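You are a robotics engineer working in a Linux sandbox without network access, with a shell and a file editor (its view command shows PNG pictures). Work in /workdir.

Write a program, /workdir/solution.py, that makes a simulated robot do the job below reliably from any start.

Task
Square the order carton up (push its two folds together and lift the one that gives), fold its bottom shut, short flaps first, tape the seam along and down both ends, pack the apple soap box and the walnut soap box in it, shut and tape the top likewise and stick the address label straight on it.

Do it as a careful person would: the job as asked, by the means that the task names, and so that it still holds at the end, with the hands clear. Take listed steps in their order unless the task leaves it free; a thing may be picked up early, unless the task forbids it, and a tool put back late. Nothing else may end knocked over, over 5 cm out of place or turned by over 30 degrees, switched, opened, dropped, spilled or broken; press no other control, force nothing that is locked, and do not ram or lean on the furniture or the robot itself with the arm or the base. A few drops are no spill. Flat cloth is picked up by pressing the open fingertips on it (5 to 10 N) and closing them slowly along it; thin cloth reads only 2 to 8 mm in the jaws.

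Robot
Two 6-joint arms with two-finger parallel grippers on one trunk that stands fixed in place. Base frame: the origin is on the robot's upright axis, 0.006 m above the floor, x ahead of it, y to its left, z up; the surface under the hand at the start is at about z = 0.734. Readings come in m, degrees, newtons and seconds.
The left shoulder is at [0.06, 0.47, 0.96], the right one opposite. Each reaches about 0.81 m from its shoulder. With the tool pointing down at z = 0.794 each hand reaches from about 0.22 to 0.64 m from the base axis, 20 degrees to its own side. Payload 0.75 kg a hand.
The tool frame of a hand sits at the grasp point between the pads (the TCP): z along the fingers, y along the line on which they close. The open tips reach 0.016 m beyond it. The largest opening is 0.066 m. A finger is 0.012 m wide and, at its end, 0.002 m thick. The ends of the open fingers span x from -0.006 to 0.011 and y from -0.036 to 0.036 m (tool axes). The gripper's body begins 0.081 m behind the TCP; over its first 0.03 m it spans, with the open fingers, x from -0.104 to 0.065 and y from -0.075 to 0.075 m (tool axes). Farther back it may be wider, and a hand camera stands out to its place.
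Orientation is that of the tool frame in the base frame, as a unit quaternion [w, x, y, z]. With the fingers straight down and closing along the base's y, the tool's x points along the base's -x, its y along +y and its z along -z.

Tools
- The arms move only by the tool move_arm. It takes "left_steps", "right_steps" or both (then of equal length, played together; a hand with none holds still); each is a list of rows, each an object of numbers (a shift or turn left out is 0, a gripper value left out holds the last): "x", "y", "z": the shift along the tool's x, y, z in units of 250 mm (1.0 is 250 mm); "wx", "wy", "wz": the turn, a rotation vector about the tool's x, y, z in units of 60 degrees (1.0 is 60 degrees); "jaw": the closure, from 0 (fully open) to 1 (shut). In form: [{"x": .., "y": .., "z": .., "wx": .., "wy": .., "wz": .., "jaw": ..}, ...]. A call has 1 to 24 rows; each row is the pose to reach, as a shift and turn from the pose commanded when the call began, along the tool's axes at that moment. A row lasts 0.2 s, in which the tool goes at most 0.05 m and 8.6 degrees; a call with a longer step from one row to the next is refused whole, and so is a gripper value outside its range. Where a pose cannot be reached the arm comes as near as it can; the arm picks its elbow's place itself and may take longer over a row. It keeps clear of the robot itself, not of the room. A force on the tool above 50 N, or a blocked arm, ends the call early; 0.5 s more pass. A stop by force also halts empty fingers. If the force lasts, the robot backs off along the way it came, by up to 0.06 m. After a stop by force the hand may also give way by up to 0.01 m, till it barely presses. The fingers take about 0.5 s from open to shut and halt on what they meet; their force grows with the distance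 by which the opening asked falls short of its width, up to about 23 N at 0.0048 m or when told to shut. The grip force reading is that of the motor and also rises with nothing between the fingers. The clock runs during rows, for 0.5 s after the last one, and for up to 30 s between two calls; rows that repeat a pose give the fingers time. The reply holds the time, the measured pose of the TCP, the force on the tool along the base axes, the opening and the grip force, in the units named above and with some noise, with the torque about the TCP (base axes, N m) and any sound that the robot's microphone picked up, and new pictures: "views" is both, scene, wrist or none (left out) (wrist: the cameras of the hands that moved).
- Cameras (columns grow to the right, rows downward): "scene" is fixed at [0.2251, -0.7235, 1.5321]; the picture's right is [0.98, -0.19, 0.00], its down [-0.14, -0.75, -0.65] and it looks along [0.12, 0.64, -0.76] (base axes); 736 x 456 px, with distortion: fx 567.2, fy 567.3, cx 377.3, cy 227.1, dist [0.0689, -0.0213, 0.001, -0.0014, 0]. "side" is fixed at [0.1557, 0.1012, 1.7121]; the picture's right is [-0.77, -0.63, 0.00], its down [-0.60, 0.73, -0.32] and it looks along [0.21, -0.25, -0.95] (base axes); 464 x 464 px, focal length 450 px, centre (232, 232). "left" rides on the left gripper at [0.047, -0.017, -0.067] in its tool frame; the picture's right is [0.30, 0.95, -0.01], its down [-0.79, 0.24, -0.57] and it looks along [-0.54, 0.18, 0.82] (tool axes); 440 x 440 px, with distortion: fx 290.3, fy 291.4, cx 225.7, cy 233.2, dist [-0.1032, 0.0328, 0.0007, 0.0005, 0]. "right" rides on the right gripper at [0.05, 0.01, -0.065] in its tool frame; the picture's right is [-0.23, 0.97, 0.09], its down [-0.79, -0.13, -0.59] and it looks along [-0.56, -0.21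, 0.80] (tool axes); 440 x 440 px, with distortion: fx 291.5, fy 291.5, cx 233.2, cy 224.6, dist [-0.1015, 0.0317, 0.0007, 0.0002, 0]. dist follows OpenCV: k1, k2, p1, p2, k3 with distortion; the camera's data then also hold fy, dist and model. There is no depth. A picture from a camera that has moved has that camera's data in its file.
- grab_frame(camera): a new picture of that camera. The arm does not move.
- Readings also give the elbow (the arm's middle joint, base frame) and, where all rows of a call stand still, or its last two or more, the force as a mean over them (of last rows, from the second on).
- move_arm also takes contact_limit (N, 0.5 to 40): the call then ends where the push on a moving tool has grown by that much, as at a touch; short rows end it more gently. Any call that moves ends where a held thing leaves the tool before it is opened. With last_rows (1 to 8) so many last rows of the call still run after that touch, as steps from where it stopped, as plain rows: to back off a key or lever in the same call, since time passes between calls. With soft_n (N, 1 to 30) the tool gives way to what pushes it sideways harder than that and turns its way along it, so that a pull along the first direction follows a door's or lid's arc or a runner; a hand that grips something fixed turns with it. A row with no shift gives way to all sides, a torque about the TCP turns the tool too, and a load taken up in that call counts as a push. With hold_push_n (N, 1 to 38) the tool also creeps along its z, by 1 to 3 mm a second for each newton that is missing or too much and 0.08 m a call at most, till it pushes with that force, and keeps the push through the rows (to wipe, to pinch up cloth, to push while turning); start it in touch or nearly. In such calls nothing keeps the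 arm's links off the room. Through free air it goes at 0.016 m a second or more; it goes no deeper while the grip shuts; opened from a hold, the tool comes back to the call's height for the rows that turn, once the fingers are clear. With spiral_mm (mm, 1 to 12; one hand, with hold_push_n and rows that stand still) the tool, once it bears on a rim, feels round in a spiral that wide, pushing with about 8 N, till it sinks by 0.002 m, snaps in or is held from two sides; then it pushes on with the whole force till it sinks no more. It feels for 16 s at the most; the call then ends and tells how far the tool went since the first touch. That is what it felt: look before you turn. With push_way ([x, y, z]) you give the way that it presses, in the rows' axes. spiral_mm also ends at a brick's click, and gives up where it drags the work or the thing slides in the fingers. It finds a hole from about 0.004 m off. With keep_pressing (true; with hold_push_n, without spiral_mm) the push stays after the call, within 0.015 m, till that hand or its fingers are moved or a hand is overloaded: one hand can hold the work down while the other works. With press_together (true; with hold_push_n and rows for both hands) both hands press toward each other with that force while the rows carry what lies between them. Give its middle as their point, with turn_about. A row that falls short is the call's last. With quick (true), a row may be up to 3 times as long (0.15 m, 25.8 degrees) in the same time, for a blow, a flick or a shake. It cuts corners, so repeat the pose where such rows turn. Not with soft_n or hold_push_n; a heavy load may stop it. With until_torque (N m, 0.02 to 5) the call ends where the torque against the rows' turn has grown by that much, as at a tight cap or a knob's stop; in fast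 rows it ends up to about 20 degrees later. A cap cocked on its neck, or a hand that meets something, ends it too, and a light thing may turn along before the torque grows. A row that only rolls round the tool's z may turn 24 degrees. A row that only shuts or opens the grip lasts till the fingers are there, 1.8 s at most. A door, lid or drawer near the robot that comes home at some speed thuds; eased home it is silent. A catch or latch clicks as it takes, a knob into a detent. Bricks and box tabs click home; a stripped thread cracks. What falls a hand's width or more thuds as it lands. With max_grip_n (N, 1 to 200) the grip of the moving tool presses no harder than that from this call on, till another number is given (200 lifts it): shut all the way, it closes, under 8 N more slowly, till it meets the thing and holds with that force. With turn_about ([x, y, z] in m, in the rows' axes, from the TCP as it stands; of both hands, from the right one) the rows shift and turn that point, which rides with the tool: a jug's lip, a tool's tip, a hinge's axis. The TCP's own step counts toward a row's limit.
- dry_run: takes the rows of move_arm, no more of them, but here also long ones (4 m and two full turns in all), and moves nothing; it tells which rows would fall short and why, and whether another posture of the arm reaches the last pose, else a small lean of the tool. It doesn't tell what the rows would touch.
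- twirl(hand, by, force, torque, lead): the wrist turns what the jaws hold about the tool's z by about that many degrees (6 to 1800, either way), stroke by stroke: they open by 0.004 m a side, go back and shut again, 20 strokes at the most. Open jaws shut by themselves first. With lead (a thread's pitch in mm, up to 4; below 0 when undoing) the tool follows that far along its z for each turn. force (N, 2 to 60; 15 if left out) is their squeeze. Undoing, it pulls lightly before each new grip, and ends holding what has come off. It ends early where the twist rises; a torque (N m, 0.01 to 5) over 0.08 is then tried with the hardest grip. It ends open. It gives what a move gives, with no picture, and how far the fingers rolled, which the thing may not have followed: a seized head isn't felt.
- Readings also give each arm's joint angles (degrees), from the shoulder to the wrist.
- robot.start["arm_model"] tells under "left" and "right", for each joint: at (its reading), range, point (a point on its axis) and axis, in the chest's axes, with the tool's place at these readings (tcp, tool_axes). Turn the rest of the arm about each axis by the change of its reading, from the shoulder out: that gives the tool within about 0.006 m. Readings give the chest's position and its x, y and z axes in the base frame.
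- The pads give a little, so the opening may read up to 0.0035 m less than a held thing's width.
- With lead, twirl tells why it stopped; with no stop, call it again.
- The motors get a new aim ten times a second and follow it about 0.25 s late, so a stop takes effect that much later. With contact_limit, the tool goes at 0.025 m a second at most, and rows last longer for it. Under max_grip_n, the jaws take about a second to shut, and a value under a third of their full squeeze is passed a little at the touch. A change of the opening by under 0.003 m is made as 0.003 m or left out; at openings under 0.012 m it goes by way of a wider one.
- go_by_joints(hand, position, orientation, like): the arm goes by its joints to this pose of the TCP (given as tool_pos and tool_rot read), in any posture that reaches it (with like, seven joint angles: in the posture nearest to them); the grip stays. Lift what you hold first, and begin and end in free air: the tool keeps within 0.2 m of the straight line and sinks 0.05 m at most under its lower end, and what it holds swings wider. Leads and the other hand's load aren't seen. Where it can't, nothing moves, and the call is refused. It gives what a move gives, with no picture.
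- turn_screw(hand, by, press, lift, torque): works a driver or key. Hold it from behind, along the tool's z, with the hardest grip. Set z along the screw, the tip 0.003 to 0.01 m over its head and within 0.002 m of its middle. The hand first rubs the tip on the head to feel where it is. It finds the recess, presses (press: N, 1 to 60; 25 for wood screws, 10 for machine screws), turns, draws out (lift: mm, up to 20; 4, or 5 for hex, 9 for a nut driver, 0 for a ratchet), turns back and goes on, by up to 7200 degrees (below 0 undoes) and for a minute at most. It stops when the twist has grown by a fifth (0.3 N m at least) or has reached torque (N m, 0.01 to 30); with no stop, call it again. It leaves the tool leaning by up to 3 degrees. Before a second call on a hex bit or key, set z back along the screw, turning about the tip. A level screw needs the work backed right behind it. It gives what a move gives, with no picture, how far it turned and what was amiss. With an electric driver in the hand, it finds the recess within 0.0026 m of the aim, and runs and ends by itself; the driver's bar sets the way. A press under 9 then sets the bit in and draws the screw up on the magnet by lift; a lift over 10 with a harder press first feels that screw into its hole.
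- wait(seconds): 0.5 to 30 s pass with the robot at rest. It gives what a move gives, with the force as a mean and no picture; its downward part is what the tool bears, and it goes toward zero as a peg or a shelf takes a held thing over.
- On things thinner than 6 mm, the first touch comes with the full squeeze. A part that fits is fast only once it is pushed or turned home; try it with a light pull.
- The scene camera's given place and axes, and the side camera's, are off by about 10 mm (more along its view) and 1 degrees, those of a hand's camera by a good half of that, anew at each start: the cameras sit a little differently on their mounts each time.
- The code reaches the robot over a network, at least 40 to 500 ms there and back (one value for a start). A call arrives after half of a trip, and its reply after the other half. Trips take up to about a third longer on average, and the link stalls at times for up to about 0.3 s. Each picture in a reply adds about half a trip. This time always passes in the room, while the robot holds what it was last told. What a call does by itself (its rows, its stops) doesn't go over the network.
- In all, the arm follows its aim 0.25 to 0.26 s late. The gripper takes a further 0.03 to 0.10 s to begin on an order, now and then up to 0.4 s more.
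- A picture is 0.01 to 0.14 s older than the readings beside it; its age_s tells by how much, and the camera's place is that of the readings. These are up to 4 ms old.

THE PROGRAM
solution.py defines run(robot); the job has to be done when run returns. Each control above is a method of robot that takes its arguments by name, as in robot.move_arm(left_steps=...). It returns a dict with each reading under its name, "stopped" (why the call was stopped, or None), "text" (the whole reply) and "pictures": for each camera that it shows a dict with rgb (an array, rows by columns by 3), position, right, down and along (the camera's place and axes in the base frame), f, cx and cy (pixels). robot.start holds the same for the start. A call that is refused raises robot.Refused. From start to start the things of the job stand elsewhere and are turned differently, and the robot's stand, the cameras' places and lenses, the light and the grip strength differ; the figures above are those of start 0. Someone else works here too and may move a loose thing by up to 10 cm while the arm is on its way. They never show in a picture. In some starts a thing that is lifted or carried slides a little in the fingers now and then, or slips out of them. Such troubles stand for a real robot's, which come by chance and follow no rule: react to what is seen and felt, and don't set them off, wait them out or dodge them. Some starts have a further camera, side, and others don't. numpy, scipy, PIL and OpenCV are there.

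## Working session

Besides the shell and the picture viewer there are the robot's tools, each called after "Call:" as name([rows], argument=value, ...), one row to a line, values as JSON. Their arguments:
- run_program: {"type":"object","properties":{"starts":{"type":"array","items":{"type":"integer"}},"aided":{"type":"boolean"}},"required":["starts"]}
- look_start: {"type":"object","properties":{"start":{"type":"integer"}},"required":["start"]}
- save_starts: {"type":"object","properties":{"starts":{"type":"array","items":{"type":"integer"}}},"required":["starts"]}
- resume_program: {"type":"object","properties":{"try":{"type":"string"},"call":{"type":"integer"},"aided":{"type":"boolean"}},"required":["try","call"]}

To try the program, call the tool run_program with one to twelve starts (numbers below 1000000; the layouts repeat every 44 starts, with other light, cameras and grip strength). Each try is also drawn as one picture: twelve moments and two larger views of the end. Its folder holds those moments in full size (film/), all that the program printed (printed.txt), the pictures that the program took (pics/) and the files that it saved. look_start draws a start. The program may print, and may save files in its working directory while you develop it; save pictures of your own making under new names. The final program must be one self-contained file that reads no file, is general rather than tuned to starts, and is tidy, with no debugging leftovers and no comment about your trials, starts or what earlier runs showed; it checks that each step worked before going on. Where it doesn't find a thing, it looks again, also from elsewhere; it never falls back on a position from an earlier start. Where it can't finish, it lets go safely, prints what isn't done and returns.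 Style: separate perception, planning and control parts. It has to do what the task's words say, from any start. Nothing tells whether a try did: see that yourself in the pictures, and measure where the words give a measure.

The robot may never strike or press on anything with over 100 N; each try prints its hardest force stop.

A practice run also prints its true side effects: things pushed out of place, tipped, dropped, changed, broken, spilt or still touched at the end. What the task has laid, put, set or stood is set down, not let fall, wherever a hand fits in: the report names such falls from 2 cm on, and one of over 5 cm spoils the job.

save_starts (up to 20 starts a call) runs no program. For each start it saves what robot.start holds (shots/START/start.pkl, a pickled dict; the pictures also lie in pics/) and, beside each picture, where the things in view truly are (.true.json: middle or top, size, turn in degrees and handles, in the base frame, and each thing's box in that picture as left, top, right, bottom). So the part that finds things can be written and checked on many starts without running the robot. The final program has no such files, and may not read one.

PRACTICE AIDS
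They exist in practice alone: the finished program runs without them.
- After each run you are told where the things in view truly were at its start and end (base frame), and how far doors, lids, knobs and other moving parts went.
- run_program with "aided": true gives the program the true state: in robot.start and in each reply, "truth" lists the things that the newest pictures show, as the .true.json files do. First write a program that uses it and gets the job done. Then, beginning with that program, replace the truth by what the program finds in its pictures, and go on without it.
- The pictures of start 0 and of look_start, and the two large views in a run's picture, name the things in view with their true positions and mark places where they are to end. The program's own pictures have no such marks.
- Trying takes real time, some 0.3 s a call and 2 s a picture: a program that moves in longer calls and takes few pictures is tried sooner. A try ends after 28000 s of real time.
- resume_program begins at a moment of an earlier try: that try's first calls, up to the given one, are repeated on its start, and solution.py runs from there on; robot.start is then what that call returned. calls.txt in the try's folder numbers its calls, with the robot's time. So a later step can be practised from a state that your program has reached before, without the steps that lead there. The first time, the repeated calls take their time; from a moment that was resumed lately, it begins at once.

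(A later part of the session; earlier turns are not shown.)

View /workdir/pics/m.png

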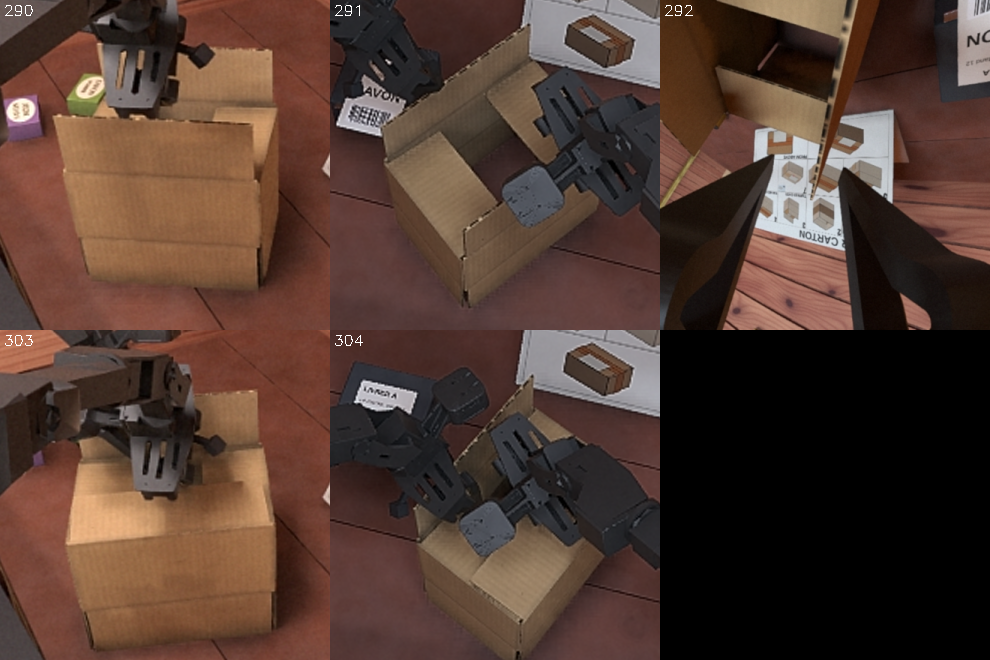

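```bash
cd /workdir && wc -l src/*.py && cat src/85_steps.py
```

```text
   177 src/10_geometry.py
   104 src/20_robot.py
   225 src/30_vision.py
   207 src/40_things.py
   252 src/50_perception.py
   248 src/60_planning.py
   123 src/65_skills.py
   253 src/66_skills2.py
   159 src/68_places.py
   179 src/70_control.py
   226 src/80_job.py
   323 src/85_steps.py
    21 src/90_run.py
  2497 total


class Job(Worker):
    """The steps of the job. Each looks, plans, acts and checks what came of it."""

    gun_home = held = None  # where the tape gun lay at first, and how it sits in the hand
    pinch = None  # how the fingers sit on the label

    def steps(self):
        return [("find the things", self.survey),
                ("make room", self.make_room),
                ("square the carton up", self.square),
                ("stand it bottom up", self.stand_up),
                ("fold the bottom's short flaps", partial(self.fold, SHORT)),
                ("shut and tape the bottom", self.shut),
                ("put the tape gun back", self.put_gun_back),
                ("turn the carton over", self.turn_over),
                ("pack the apple soap box", partial(self.pack, "apple", -1)),
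                ("pack the walnut soap box", partial(self.pack, "walnut", 1)),
                ("fold the top's short flaps", partial(self.fold, SHORT)),
                ("shut and tape the top", self.shut),
                ("put the tape gun back", self.put_gun_back),
                ("leave the tape gun as it lay", self.restore_gun),
                ("take the label", self.take_label),
                ("lay the label on the carton", self.lay_label),
                ("press the label on", self.press_label)]

    def recover(self):
        """After a step has gone wrong: bring the hands clear, see anew how everything stands, and tidy up."""
        self.let_go()
        if self.planner.table_edge is not None:
            self.things["carton"] = with_flaps_found(self.track("carton"), SHORT + LONG, self.views)
            for name in set(self.things) - {"carton", "leaflet"}:
                if name in Soap.tints and self.things["carton"].below and self.packed(name):
                    del self.things[name]
                else:
                    self.track(name)
            self.tidy()

    def shift(self, name, plan):
        """Push or carry a thing as planned."""
        self.park(*set(HANDS) - set(plan.hands))
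        motion, hand = self.reach(f"move the {name}", name, plan.make, **only(plan.choice)), plan.hands[0]
        if name == "gun":
            self.gun_home = self.gun_home or self.things["gun"]
        self.arms.play(motion, 0)
        self.arms.true_up(plan.hands)
        if plan.make is moving:
            self.take_hold(hand, name)
        self.arms.play(motion, 1)
        ST(*plan.hands)  #D
        if plan.make is moving:
            self.arms.release(hand, motion.keys[-1].gap[0])
        self.arms.play(motion, 2)
        T = motion.keys[-1].work.T[0] @ inverse(motion.keys[0].work.T[0]) @ self.things[name].T
        self.track(name, *plan.hands, x=T[0, 3], y=T[1, 3], yaw=azimuth(T[:3, 0]))

    def tidy(self, *motions):
        """Put the loose things where they are to hand, and out of the way of the work and of these motions."""
        zones = [self.planner.swept(motion) for motion in motions]
        for _ in range(8):
            name, plan = next(((name, plan) for name, plan in tidying_plans(self.planner, zones) if plan), (None, None))
            if not plan:
                break
            self.shift(name, plan)
        D("astray", [name for name in LOOSE if name in self.things and not well_placed(self.planner, name, self.things[name], zones, 0.01)].__repr__())  #D
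        self.park(*HANDS)

    def make_room(self):
        for _ in range(6):
            motions = squaring_plan(self.planner, self.things["carton"])
            D("plan", [m.cost for m in motions])  #D
            self.tidy(*motions)
            if motions[0].make is squaring:
                return
            self.shift("carton", motions[0])

    def square(self):
        raised = 0.0
        for _ in range(7):
            carton = self.things["carton"]
            if carton.corner > 66:
                return
            flat = carton.corner < 14
            choices = dict(SQUARING_CHOICES, until=[60], raised=[raised]) if flat else SQUARING_CHOICES
            motion = self.reach("square the carton up", "carton", squaring, **choices)
            self.arms.play(motion, 0)
            self.arms.true_up(["right"], 0.0008)
            ST()  #D
            self.arms.play(motion, 1)
            ST(); self.look(*HANDS); TR()  #D
            wider = self.arms.spread()
            D("wider", wider)  #D
            if flat and abs(wider) > 0.013:
                raised += 0.002 * np.sign(wider)
                self.arms.play(motion, 1, 0, back=True)
                self.track("carton", *HANDS)
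                continue
            self.arms.play(motion, 2)
            self.arms.wait(2 if flat else 6)
            ST(); self.look(*HANDS); TR()  #D
            self.arms.play(motion, 3)
            self.track("carton", *HANDS, corner=28 if flat else 78)
            TR(); CK("sq%d" % _)  #D
        raise Trouble("the carton doesn't stay open")

    def move_carton(self, station, after, way):
        goal = station.find(self.planner, self.things["carton"], after, way)
        motion = self.reach("move the carton", "carton", goal=[goal], **way)
        for phase in range(4):
            self.arms.play(motion, phase)
            D("  spread", self.arms.spread())  #D
            if self.arms.spread() < -0.02:
                raise Trouble("the carton is not between the hands")
        self.arms.play(motion, 4)
        self.things["carton"] = goal
        self.track("carton", *HANDS)

    def bring(self, station):
        for _ in range(4):
            carton = self.things["carton"]
            if station.cost(self.planner, carton) < np.inf:
                return
            self.move_carton(station, carton, PUSHING)
        raise Trouble("the carton doesn't get to where it is needed")

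    def stand_up(self):
        carton = self.things["carton"]
        if isinstance(carton, LyingCarton):
            self.move_carton(FOLDING_STATION, Carton(0, 0, 0, carton.table), STANDING_UP)

    def turn_over(self):
        if not self.things["carton"].below:
            self.bring(FLIPPING_STATION)
            self.move_carton(PACKING_STATION, flipped(self.things["carton"]), dict(LIFTING, turn=(180, -180)))

    def fold(self, flaps):
        station, rest, enough = (FOLDING_STATION, 90, 81) if flaps == SHORT else (SHUTTING_STATION, 54, 42)
        for _ in range(4):
            if self.things["carton"].flaps[list(flaps)].min() > enough:
                return
            self.bring(station)
            motion = self.reach("fold the flaps", "carton", **FOLDING[flaps])
            self.arms.play(motion, 0)
            self.arms.true_up(HANDS)
            self.arms.play(motion, 1)
            self.arms.wait(4)
            ST(); self.look(); TR()  #D
            self.arms.play(motion, 2)
            self.things["carton"] = self.things["carton"].folded(flaps, rest)
            self.things["carton"] = with_flaps_found(self.track("carton", *HANDS), flaps, self.views)
            D("flaps", self.things["carton"].flaps); TR()  #D
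        raise Trouble("the flaps don't stay folded")

    def measure_gun(self):
        """The left hand looks how the tape gun sits in the right one."""
        held, ahead = self.held.changed(tool=self.arms.pose("right")), seam_of(self.things["carton"])[1]
        for _ in range(3):
            views = [self.look_at("left", apply(held.T, Gun.roll), (0.25, 0.34), 0.15, unit(-ahead - 0.75 * held.T[:3, 2] - 0.7 * UP))] + self.look()
            found = max((refine(other, views, (9, 6, 4, 2, 1.3, 1), y=0.005) for other in turned(held.moved((0, 0), 14), 21, 7)),
                        key=lambda other: evidence(other, views))
            D("held", found.x, found.y, found.yaw, [np.round(agreement(found, [v]), 2) for v in views], resemblance(found, views)); DRAW("held", views, found)  #D
            if "red tape gun" in PX.fresh: D("  true middle", (apply(inverse(found.T), PX.truth["red tape gun"]["centre"]) * 1e3 - 29 * UP).round())  #D
            if convincing(found, views, tinted=0):
                self.held = found.changed(tool=np.eye(4))
                self.arms.load["right"] = self.held.solids()
                return
        raise Trouble("the tape gun doesn't sit right in the hand")

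    def stroke(self, *without):
        strokes = alternatives(carton=[self.things["carton"]], held=[self.held], pull=[1.2], **TAPING)
        return self.planner.choose("tape the seam", strokes, ["carton", *without], margin=0)

    def put_gun_back(self):
        self.let_go()
        self.track("gun")

    def restore_gun(self):
        for _ in range(3):
            gun = self.things["gun"]
            if np.linalg.norm(gun.place - self.gun_home.place) < 0.032 and abs(wrap(gun.yaw - self.gun_home.yaw)) < 20:
                return self.park("right")
            plan = moving_plan(self.planner, "gun", close_to(self.gun_home))
            if plan:
                self.shift("gun", plan)
        raise Trouble("the tape gun doesn't get back to its place")

    def roll(self, stroke, *phases):
        """Play phases of the taping stroke, pulling harder where the roller falls behind."""
        for phase in phases:
            self.arms.heard = ""
            for attempt in range(5):
                motion = taping(**stroke.choice)
                keys = [key for key in motion.keys if key.phase == phase]
                motion.keys = keys[-1:] if attempt else keys
                self.arms.play(motion)
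                before, wanted, now = (apply(T @ inverse(self.held.grip), Gun.roller) for T in (keys[-2].T[0], keys[-1].T[0], self.arms.pose("right")))
                behind = (wanted - now) @ unit(wanted - before)
                top, a = seam_of(self.things["carton"]); D("  roller", phase, (np.array([a, UP, np.cross(UP, a)]) @ (now - top) * 1e3).round(), "behind", behind, "pull", stroke.choice["pull"])  #D
                if behind < 0.005:
                    break
                stroke.choice["pull"] += min(100 * behind, 2)
            else:
                raise Trouble("the tape gun's roller doesn't get on")
            if "snap" in self.arms.heard and phase in (2, 3) or "rip" not in self.arms.heard:
                raise Trouble("the tape doesn't run off in one piece")

    def tape(self):
        """With the gun at the far end, the left hand shuts the flaps; it makes way when the tape holds them."""
        self.approach(self.stroke())
        self.arms.true_up(["right"])
        self.measure_gun()
        astride = self.reach("hold the flaps down", "carton", **HOLDING_ASTRIDE)
        self.arms.play(astride, 0)
        self.things["carton"] = self.things["carton"].folded()
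        carton = self.track("carton", "left")
        stroke = self.stroke("left")
        beside = self.planner.keeping_clear(self.planner.swept(stroke, work=False))
        aside = beside.choose("hold the carton", alternatives(carton=[carton], **HOLDING_ASIDE), ["carton", "right"], margin=0)
        self.arms.start(stroke)
        self.arms.play(stroke, 0)
        self.roll(stroke, 1, 2)
        self.look("left"); TR()  #D
        self.arms.play(astride, 1)
        self.approach(aside)
        self.arms.true_up(["left"])
        self.arms.play(aside, 0)
        self.roll(stroke, 3, 4)
        self.things["carton"] = carton.folded().changed(taped=True)
        self.arms.play(stroke, 5)
        self.arms.play(stroke, 6)
        self.arms.play(aside, 1)

    def shut(self):
        if self.things["carton"].taped:
            return
        self.fold(LONG)
        self.bring(TAPING_STATION)
        self.park("left")
        CK("long%d" % STEP[0])  #D
        self.take("gun", **TAKING_GUN)
        _, gun, grip = self.carried["right"]
        self.gun_home, self.held = self.gun_home or gun, HeldGun(np.degrees(np.arcsin(grip[0, 2])))
        self.tape()

    def packed(self, name):
        """Look into the carton from above: does this soap box lie in it?"""
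        carton = self.things["carton"]
        view = self.look_at("left", carton.place, (0.3, 0.36), 0.04)
        floor = apply(carton.T, list(product(spread(0.1, 0.01), spread(0.07, 0.01), [0.038])))
        D("  packed", name, view.likeness(floor, Soap.tints[name])[0].sum())  #D
        return view.likeness(floor, Soap.tints[name])[0].sum() > 4

    def pack(self, name, slot):
        if name not in self.things:
            return
        self.bring(PACKING_STATION)
        self.park("right")
        self.take(name, **TAKING_SOAP)
        self.look("left")  #D
        motion = self.reach("reach into the carton", "carton", hand=["left"], slot=[slot], **PACKING)
        self.arms.play(motion, 0)
        ST("left"); self.look("left"); TR()  #D
        soap = self.carried.pop("left")[1]
        self.arms.release("left")
        self.arms.play(motion, 1)
        if not self.packed(name):
            self.things[name] = soap
            raise Trouble(f"the {name} soap box is not in the carton")

    def take_label(self):
        self.track("carton")
        self.bring(LABEL_STATION)
        self.park("right")
        motion = self.reach("take the label", "feeder", **TAKING_LABEL)
        self.arms.play(motion, 0)
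        self.arms.true_up(["left"])
        self.arms.grip("left")
        self.arms.play(motion, 1)
        self.pinch = label_grip(motion.choice["swing"], motion.choice["roll"])
        self.arms.carry("left", Label.local_solids.at(inverse(self.pinch) @ about(0 * X, X, -SAG) @ pose(Label.length / 2 * Y)), 0)

    def measure_label(self, bend):
        """The right hand looks how the label sits in the left one, which holds it at this slope."""
        tool = self.arms.pose("left")
        T = self.arms.load["left"].at(tool).T[0]
        views = [self.look_at("right", T[:3, 3], (0.2, 0.3), 0.15, unit(-T[:3, 2] - UP))] + self.look()
        label = Label(*T[:2, 3], azimuth(T[:3, 0]), T[2, 3]).changed(slope=bend + SAG)
        variants = [variant.changed(droop=droop) for variant in turned(label, 24, 4) for droop in spread(8, 8)]
        label = locate(variants, views, (0.02, 0.02), 0.005, table=0.005, slope=6, droop=6)
        CMP("label", label, views)  #D
        if resemblance(label, views) < 0.4:
            raise Trouble("the label is not in the hand")
        self.pinch = inverse(label.changed(droop=0).T @ pose(-Label.length / 2 * Y, rotation(X, label.slope - bend))) @ tool

    def lay_label(self):
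        """The right hand holds the label's far end down while the left fingers come off its glue."""
        choice = self.reach("lay the label on the carton", "carton", grip=[self.pinch], **LAYING_LABEL).choice
        self.measure_label(choice["bend"])
        carton = self.track("carton", "right")
        motion = laying_label(carton, **dict(choice, grip=self.pinch))
        self.arms.start(motion)
        self.arms.play(motion, 0)
        spots = [(0.045 * choice["way"], 0.04), (0.025 * choice["way"], 0.04)]
        press = self.planner.choose("hold the label down", alternatives(carton=[carton], hand=["right"], spots=[spots], **PRESSING), ["carton"])
        self.approach(press)
        self.arms.play(press, 0)
        self.arms.carry("left", Boxes(), 0)
        self.arms.play(motion, 1)
        self.arms.play(press, 1)

    def press_label(self):
        self.park("left")
        spots = [(way * along, gap) for way, gap in ((1, 0.018), (-1, 0.052)) for along in spread(0.048, 0.016)]
        self.arms.play(self.reach("press the label on", "carton", hand=["right"], spots=[spots], **PRESSING))
        top, ahead = seam_of(self.things["carton"])
        self.look_at("right", top, (0.24, 0.3), 0.1)
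        carton = self.track("carton", "right")
        label = follow(Label(*top[:2], carton.yaw + 90, top[2]), self.views, wide=0)
        CMP("label", label, self.views)  #D
        self.park("right")
        if not convincing(label, self.views) or abs(wrap(label.yaw - carton.yaw, 90)) > 6:
            raise Trouble("the label doesn't lie straight on the carton")
```

```bash
cd /workdir && cat src/66_skills2.py
```

```text
def wall_for(hand, carton, walls):
    """Of two opposite walls, the one on this hand's side."""
    return max(walls, key=lambda wall: carton.walls()[wall, 1, 1] * Arm(hand).sign)


def handling(carton, styles, goal, turn=0, height=0.0, higher=0.0):
    """The open fingertips squeeze the end walls and bring the carton to the goal: along the table, or else lifted to a
    height and turned over about the line between them.

    A hand's style is the slant of the line through its two fingertips, and its tilt about that line at the start and
    at the end; tilted by more than some 15 degrees, fingertips still push, but don't grip.
    Phases: squeeze; lift; turn; set down; off.
    """
    slack = 0.0
    if isinstance(carton, LyingCarton):  # the squeeze brings leaning walls upright
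        slack, carton = 0.8 * WIDTH * abs(cos(carton.corner)), carton.changed(corner=90)
    middle, place, axis, solids, grips = carton.middle[:3, 3], goal.middle[:3, 3], seam_of(carton)[1], carton.solids(), []
    wanted = (0.1 + goal.table - np.array([middle[2], place[2]])).clip(0, (0.018, 0.012) if turn else (0.027, 0))
    for hand, (slant, *tilts) in styles.items():  # off the middle of the wall, where the hand would be too near the table
        raised = (wanted + (0, higher * (1 - 0.5 * abs(sin(slant))))) @ [UP, UP @ rotation(axis, turn)]
        wall = shifted(carton.walls()[wall_for(hand, carton, SHORT)], raised)
        grips.append((wall @ pose(-0.004 * Y, spin(1, np.radians(slant)) @ axes(Y, X)), tilts))
    swivel = azimuth(seam_of(goal)[1]) - azimuth(axis)

    def key(part, above=0.0, clear=0.0, high=0.0):
        turned_over = about(middle, UP, part * swivel) @ about(middle, axis, part * turn)
        lift = carton.table + max(above - solids.at(turned_over).corners()[..., 2].min(), high - middle[2])
        moved, T = shifted(turned_over, part * (place - middle) * [1, 1, 0] + lift * UP), []
        for grip, tilts in grips:
            tilt = np.interp(part, (0, 1), tilts)
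            T.append(moved @ backed(backed(grip, clear + 0.007 * abs(sin(tilt))) @ pose(R=spin(1, np.radians(tilt))), TIP))
        return dict(T=T, force=[(moved @ grip)[:3, 2] * (0 if clear else 12 if turn else 9) for grip, _ in grips], work=solids.at(moved))

    cost = goal.cost + height + 10 * higher + sum((first ** 2 + last ** 2) / 3000 + 0.3 * abs(sin(slant)) for slant, first, last in styles.values())
    motion = Motion(styles, gap=0.056 if turn else OPEN, **key(0, clear=0.025 + slack), cost=cost)
    motion.to(**key(0, clear=0.003), step=0.01).to(**key(0), rows=6).to(rows=2).then()
    above = 0.025 * bool(turn)
    motion.to(**key(0, above), step=0.005).then()
    for part in np.linspace(0, 1, abs(turn) // 20 + 3):
        motion.to(**key(part, above, high=height), step=0.01, turn=4 if turn else 2.5)
    motion.then().to(**key(1, above), step=0.01).to(**key(1, 0.001), step=0.004).then()
    return motion.to(**key(1, clear=0.002), rows=6).to(**key(1, clear=0.025), step=0.012)


LIFTING = dict(make=handling, styles=list(product((0, 40, 140, 180, 220, 320), (-9, 9), (-9, 9))), height=(0.15, 0.21))
STANDING_UP = dict(LIFTING, turn=[90], higher=(0, 0.028))
PUSHING = dict(make=handling, styles=[(slant, way * first, way * last) for slant, way in product(np.add.outer((0, 180), spread(30, 15)).flat, (1, -1))
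                                      for first, last in product((12, 33, 52), repeat=2)])


def folding(carton, styles, flaps):
    """Each hand lays its outer pad on one of two opposite flaps, and they fold them in together.

    The short flaps are pressed far into the carton, so that they spring back to level. A hand's style is its roll,
    its lean outward and along the crease, and its place along the crease. Phases: down; fold; ease off.
    """
    short = flaps == SHORT
    hinges = {hand: carton.hinges()[wall_for(hand, carton, flaps)] for hand in styles}
    gap = 0.034

    def key(angle, hard=1.0, clear=0.0, above=0.0):
        T, forces = [], []
        for hand, (roll, lean, sideways, along) in styles.items():
            crease, inward, _, hinge = hinges[hand][:3].T
            crease = crease * np.sign(crease @ Y) * -Arm(hand).sign
            bend = max(angle, min(carton.flaps[wall_for(hand, carton, flaps)], 85))
            push = cos(bend) * inward - sin(bend) * UP
            lever = np.interp(bend, (100, 140), (0.05, 0.037)) if short else 0.052
            spot = hinge + along * crease + lever * (cos(bend) * UP + sin(bend) * inward) - (0.003 + clear) * push + above * UP
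            R = rotation(np.cross(UP, crease), sideways) @ axes(leaning(-inward, np.interp(bend, (100, 140), (lean, 2))), roll * inward)
            T.append(tool_at(spot, R, -roll * gap / 2))
            forces.append(hard * (0.2 if short else 0.33) / lever * (push - crease * cos(bend) * along / (WIDTH / 2 - 0.7 * lever * sin(bend))))
        return dict(T=T, force=forces, gap=gap, work=carton.folded(flaps, max(angle, min(*carton.flaps[list(flaps)], 85))).solids())

    cost = sum(0.01 * (lean + abs(sideways)) + 15 * along for _, lean, sideways, along in styles.values())
    motion = Motion(styles, **key(0, 0, 0.012, 0.05), cost=cost)
    motion.to(**key(0, 0, 0.012), step=0.012).then().to(**key(0, 0), rows=3).to(**key(10), rows=5)
    for angle in range(20, 101 if short else 91, 10):
        motion.to(**key(angle), rows=2)
    if short:
        gap = 0.016
        for angle in (110, 125, 140, 152):
            motion.to(**key(angle), rows=3)
    motion.then()
    for angle, hard in ((135, 0.6), (115, 0.3), (90, 0)) if short else ((70, 0.4), (52, 0)):
        motion.to(**key(angle, hard), rows=3)
    return motion.by(0.06 * UP)


FOLDING = {SHORT: dict(make=folding, flaps=[SHORT], styles=list(product((1, -1), (20, 28), (0, -8, 8), [0]))),
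           LONG: dict(make=folding, flaps=[LONG], styles=list(product((1, -1), (15, 30, 42), (0, 15, 30), (0.018, 0.027))))}


def seam_of(carton):
    """The middle of the shut carton's top, and the way along its seam to the left."""
    return carton.middle[:3, 3] + (HEIGHT + CARD) / 2 * UP, carton.T[:3, 0] * np.sign(carton.T[1, 0])


def holding(carton, along, aside, lean, swing, roll):
    """The left fingertips press the carton's top down: astride the seam, or aside from it. Phases: on; off."""
    top, ahead = seam_of(carton)
    out = rotation(UP, -swing) @ ahead
    touch = tool_at(top + along * ahead + aside * np.cross(ahead, UP) + 0.007 * UP, axes(leaning(out, lean), roll * np.cross(out, UP)))
    motion = Motion("left", shifted(touch, (0.03 if aside else 0.075) * UP), 0.034 if aside else OPEN, carton.folded().solids(), cost=0.005 * lean)
    for angle in () if aside else (48, 60, 75):
        motion.to(shifted(touch, 0.058 * cos(angle) * UP), 2 * (WIDTH / 2 - 0.058 * sin(angle)), -10 * UP * (angle > 50), step=0.008, rows=3)
    motion.to(touch, 0.034, step=0.008).to(force=-(10 if aside else 13) * UP, rows=4).then()
    return motion.to(force=0, rows=3).by(0.04 * UP, step=0.012)


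HOLDING_ASTRIDE = dict(make=holding, along=[0.065], aside=[0], lean=(25, 37), swing=[0], roll=(1, -1))
HOLDING_ASIDE = dict(make=holding, along=(0, 0.03, 0.06), aside=[0.06], lean=(30, 40), swing=(70, 90, 110), roll=(1, -1))


def taking(thing, hand, grip, height, turn=0, cost=0.0):
    """The jaws may stand turned a little against the thing, which then gives way. Phases: down to it; up."""
    grasp = thing.T @ grip
    twisted = about(grasp[:3, 3], UP, turn)
    motion = Motion(hand, shifted(twisted @ grasp, min(height, 0.07) * UP), thing.gap, thing.solids()[:3], cost=cost + 0.05 * abs(turn))
    motion.grip, motion.breadth = grip, thing.breadth
    return motion.to(twisted @ grasp, step=0.012).then().by(height * UP, gap=0, step=0.008, carry=True)


def laying(thing, hand, grip):
    """Phases: down onto the table; up without it."""
    grasp = thing.T @ grip
    motion = Motion(hand, shifted(grasp, 0.05 * UP), 0, cost=thing.cost)
    motion.load[hand] = thing.solids().at(inverse(grasp)).grown(-0.008)
    return motion.to(shifted(grasp, 0.015 * UP), step=0.012).to(grasp, step=0.004).then().by(0.06 * UP, gap=thing.gap, step=0.012)


def taking_gun(gun, lean, turn):
    return taking(gun, "right", HeldGun(lean).grip, 0.1, turn, 0.2 * abs(lean - 42))


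def taping(carton, held, first, last, pull=1.2):
    """The roller starts on one end wall, goes up it, along the seam and down the other end wall, where the tape is cut.

    The handle's slope (from level and ahead) goes from first to last; pull is the force that unwinds the tape. The arm
    is so soft that the roller would leap over the edges, were it not eased off there.
    Phases: onto the wall; up it and over the edge; along a part of the seam; to its end and over the edge; down; cut; off.
    """
    (top, ahead), end, grip, solids = seam_of(carton), LENGTH / 2 + CARD, held.grip, carton.folded().solids()
    depth = 0.045 if carton.below else 0.052  # the top's tape stops short of the bottom's

    def key(along, down, facing, slope, press=0.0, drag=pull, clear=0.0):
        def direction(degrees):
            return cos(degrees) * ahead + sin(degrees) * UP

        R = axes(np.cross(UP, ahead), direction(slope + 90))
        gun = pose(top + along * ahead - down * UP + (0.0125 + clear) * direction(facing) - R @ Gun.roller, R)
        return dict(T=gun @ grip, force=drag * direction(facing - 90) - press * direction(facing), work=solids)

    motion = Motion("right", gap=0, **key(-end, depth, 180, first, 0, 0, 0.03), cost=0.1 * (abs(first - 90) + abs(last - 28)))
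    motion.load["right"] = held.solids()
    motion.to(**key(-end, depth, 180, first, 0, 0), step=0.008).to(**key(-end, depth, 180, first, 4, 0), rows=5).to(rows=2).then()
    motion.to(**key(-end, 0.012, 180, first, 4), step=0.006).to(**key(-end, 0.003, 180, first, 1.5), rows=5)
    motion.to(**key(0.005 - end, -0.002, 135, first, 0.5), rows=5).to(**key(0.008 - end, -0.002, 90, first), rows=4)
    motion.to(**key(0.022 - end, -0.001, 90, first), rows=4).then()
    motion.to(**key(0.024 - end, 0, 90, first, 5), rows=5).to(**key(-0.02, 0, 90, 85, 6), step=0.008).then()
    for part in np.arange(1, 9) / 8:
        motion.to(**key(-0.02 + part * (end + 0.005), 0, 90, 85 + part * (last - 85), 5.5 - part), rows=3)
    motion.to(**key(end, 0, 90, last, 2), rows=5).to(**key(end, 0, 45, last, 1), rows=4).then()
    motion.to(**key(end, 0.003, 0, last, 0.5), rows=5).to(**key(end, 0.012, 0, last, 2), rows=4)
    motion.to(**key(end, 0.022, 0, last, 4.5), rows=4).to(**key(end, depth, 0, last, 4.5), step=0.006).then()
    for slope in (35, 42, 49, 56):
        motion.to(**key(end, depth, 0, slope, 4.5, 0), turn=2)
    return motion.then().to(**key(end, depth, 0, 56, 0, 0, 0.022), step=0.005).by(0.06 * UP)


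TAKING_GUN = dict(make=taking_gun, lean=(42, 35), turn=(0, 7, -7))
TAPING = dict(make=taping, first=(90, 84), last=(28, 34))
PACKING_GRIP = pose((-0.024, 0, 0.027), axes(leaning(X, 12), -Y))  # high and near one end, so that the hand has room in the carton
PACKING_LOAD = Soap(0, 0, 0, 0).solids().at(inverse(PACKING_GRIP))


def taking_soap(soap, end):
    return taking(soap, "left", pose(R=rotation(UP, end)) @ PACKING_GRIP, 0.05)


def packing(carton, hand, slot, side, tilt, entry):
    """The hand leans across the carton and sets the soap down beside its middle. Phases: down; out."""
    ahead = seam_of(carton)[1]
    across = np.cross(UP, ahead)

    def key(tilt, above):
        T = pose(R=rotation(across, tilt) @ axes(leaning(side * across, 30), side * np.cross(across, UP)))
        soap = PACKING_LOAD.at(T)
        low = np.r_[soap.T[0, :2, 3], soap.corners()[..., 2].min()]
        return shifted(T, carton.place + 0.031 * slot * ahead - 0.021 * side * across + (1.3 * CARD + above) * UP - low)

    way = [key(entry * -Arm(hand).sign, HEIGHT + FLAP + 0.015), key(-tilt * slot, 0.085), key(-tilt * slot, 0)]
    motion = Motion(hand, way[0], 0, cost=0.04 * tilt + 0.005 * entry)
    motion.load[hand], motion.around = PACKING_LOAD.grown(-0.01), carton.solids().grown(-0.002)
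    motion.to(way[1], step=0.012, turn=4).to(way[2], step=0.007).then()
    return motion.to(way[1], OPEN, step=0.01).to(way[0], step=0.015)


TAKING_SOAP = dict(make=taking_soap, end=(0, 180))
PACKING = dict(make=packing, side=(1, -1), tilt=(6, 14), entry=(0, 15, 30))


PINCH = 0.014  # how much of the label's length is between the fingers
SAG = 12  # by how many degrees it hangs down from them


def label_grip(swing, roll):
    """The tool's pose on the label, in a frame at the pinched end whose y runs along the label and whose z is its face."""
    return tool_at((0.03 * sin(swing), PINCH - 0.004 * abs(sin(swing)), 0), axes(heading(90 + swing), roll * UP))


def taking_label(feeder, hand, bend, swing, roll):
    """The fingers come round the label's free end, which they bend up as they shut. Phases: in; up."""
    front = pose((0, Feeder.label_front, Feeder.top + 0.001))
    pinch = feeder.T @ about(apply(front, (PINCH + 0.002) * Y), X, -bend) @ front @ label_grip(swing, roll)
    motion = Motion(hand, shifted(pinch, -0.025 * feeder.T[:3, 1]), 0.04, feeder.solids()[:1], cost=0.03 * bend + 0.01 * abs(swing))
    motion.to(pinch, step=0.006).then().by(0.03 * UP + 0.006 * feeder.T[:3, 1], gap=0, step=0.005)
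    return motion.by(0.035 * UP + 0.018 * feeder.T[:3, 1], step=0.005).by(0.05 * UP, step=0.008)


def laying_label(carton, hand, grip, way, bend):
    """The label's free end comes down first, and the rest is lowered after it. Phases: down; fingers off."""
    top, ahead = seam_of(carton)

    def key(height):
        span = np.sqrt(Label.length ** 2 - min(1.1 * height, Label.length * sin(bend + SAG)) ** 2)
        return pose(top - way * ahead * (span - Label.length / 2) + height * UP, axes(UP, way * ahead) @ rotation(X, -bend)) @ grip

    motion = Motion(hand, key(0.125), 0, carton.solids(), cost=0.02 * abs(bend - 40))
    for height in (0.085, 0.07, 0.055, 0.04, 0.028):
        motion.to(key(height), step=0.005)
    motion.then().by(0.004 * UP, gap=0.016, rows=4)
    return motion.to(backed(motion.keys[-1].T[0], 0.04), step=0.005).by(0.04 * UP)


def pressing(carton, hand, spots, lean, toward, roll):
    """The fingertips dab the top to either side of the seam, at spots (along it, apart). Phases: all but lifting off; off."""
    top, ahead = seam_of(carton)
    R = axes(leaning(toward * ahead, lean), roll * np.cross(ahead, UP))
    motion = Motion(hand, tool_at(top + spots[0][0] * ahead + 0.05 * UP, R), spots[0][1], carton.solids(), cost=0.03 * abs(lean - 22))
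    for k, (along, gap) in enumerate(spots):
        motion.to(tool_at(top + along * ahead + 0.012 * UP, R), gap, step=0.012).by(-0.01 * UP, rows=2).to(force=-7 * UP, rows=3).to(rows=2)
        if k == len(spots) - 1:
            motion.then()
        motion.by(0.008 * UP, force=0, rows=3)
    return motion.by(0.04 * UP)


TAKING_LABEL = dict(make=taking_label, hand=["left"], bend=(20, 27, 35, 50), swing=(-50, -25, 0, 25), roll=(1, -1))
LAYING_LABEL = dict(make=laying_label, hand=["left"], way=(1, -1), bend=(30, 40, 50))
PRESSING = dict(make=pressing, lean=(5, 22, 32), toward=(1, -1), roll=(1, -1))
```

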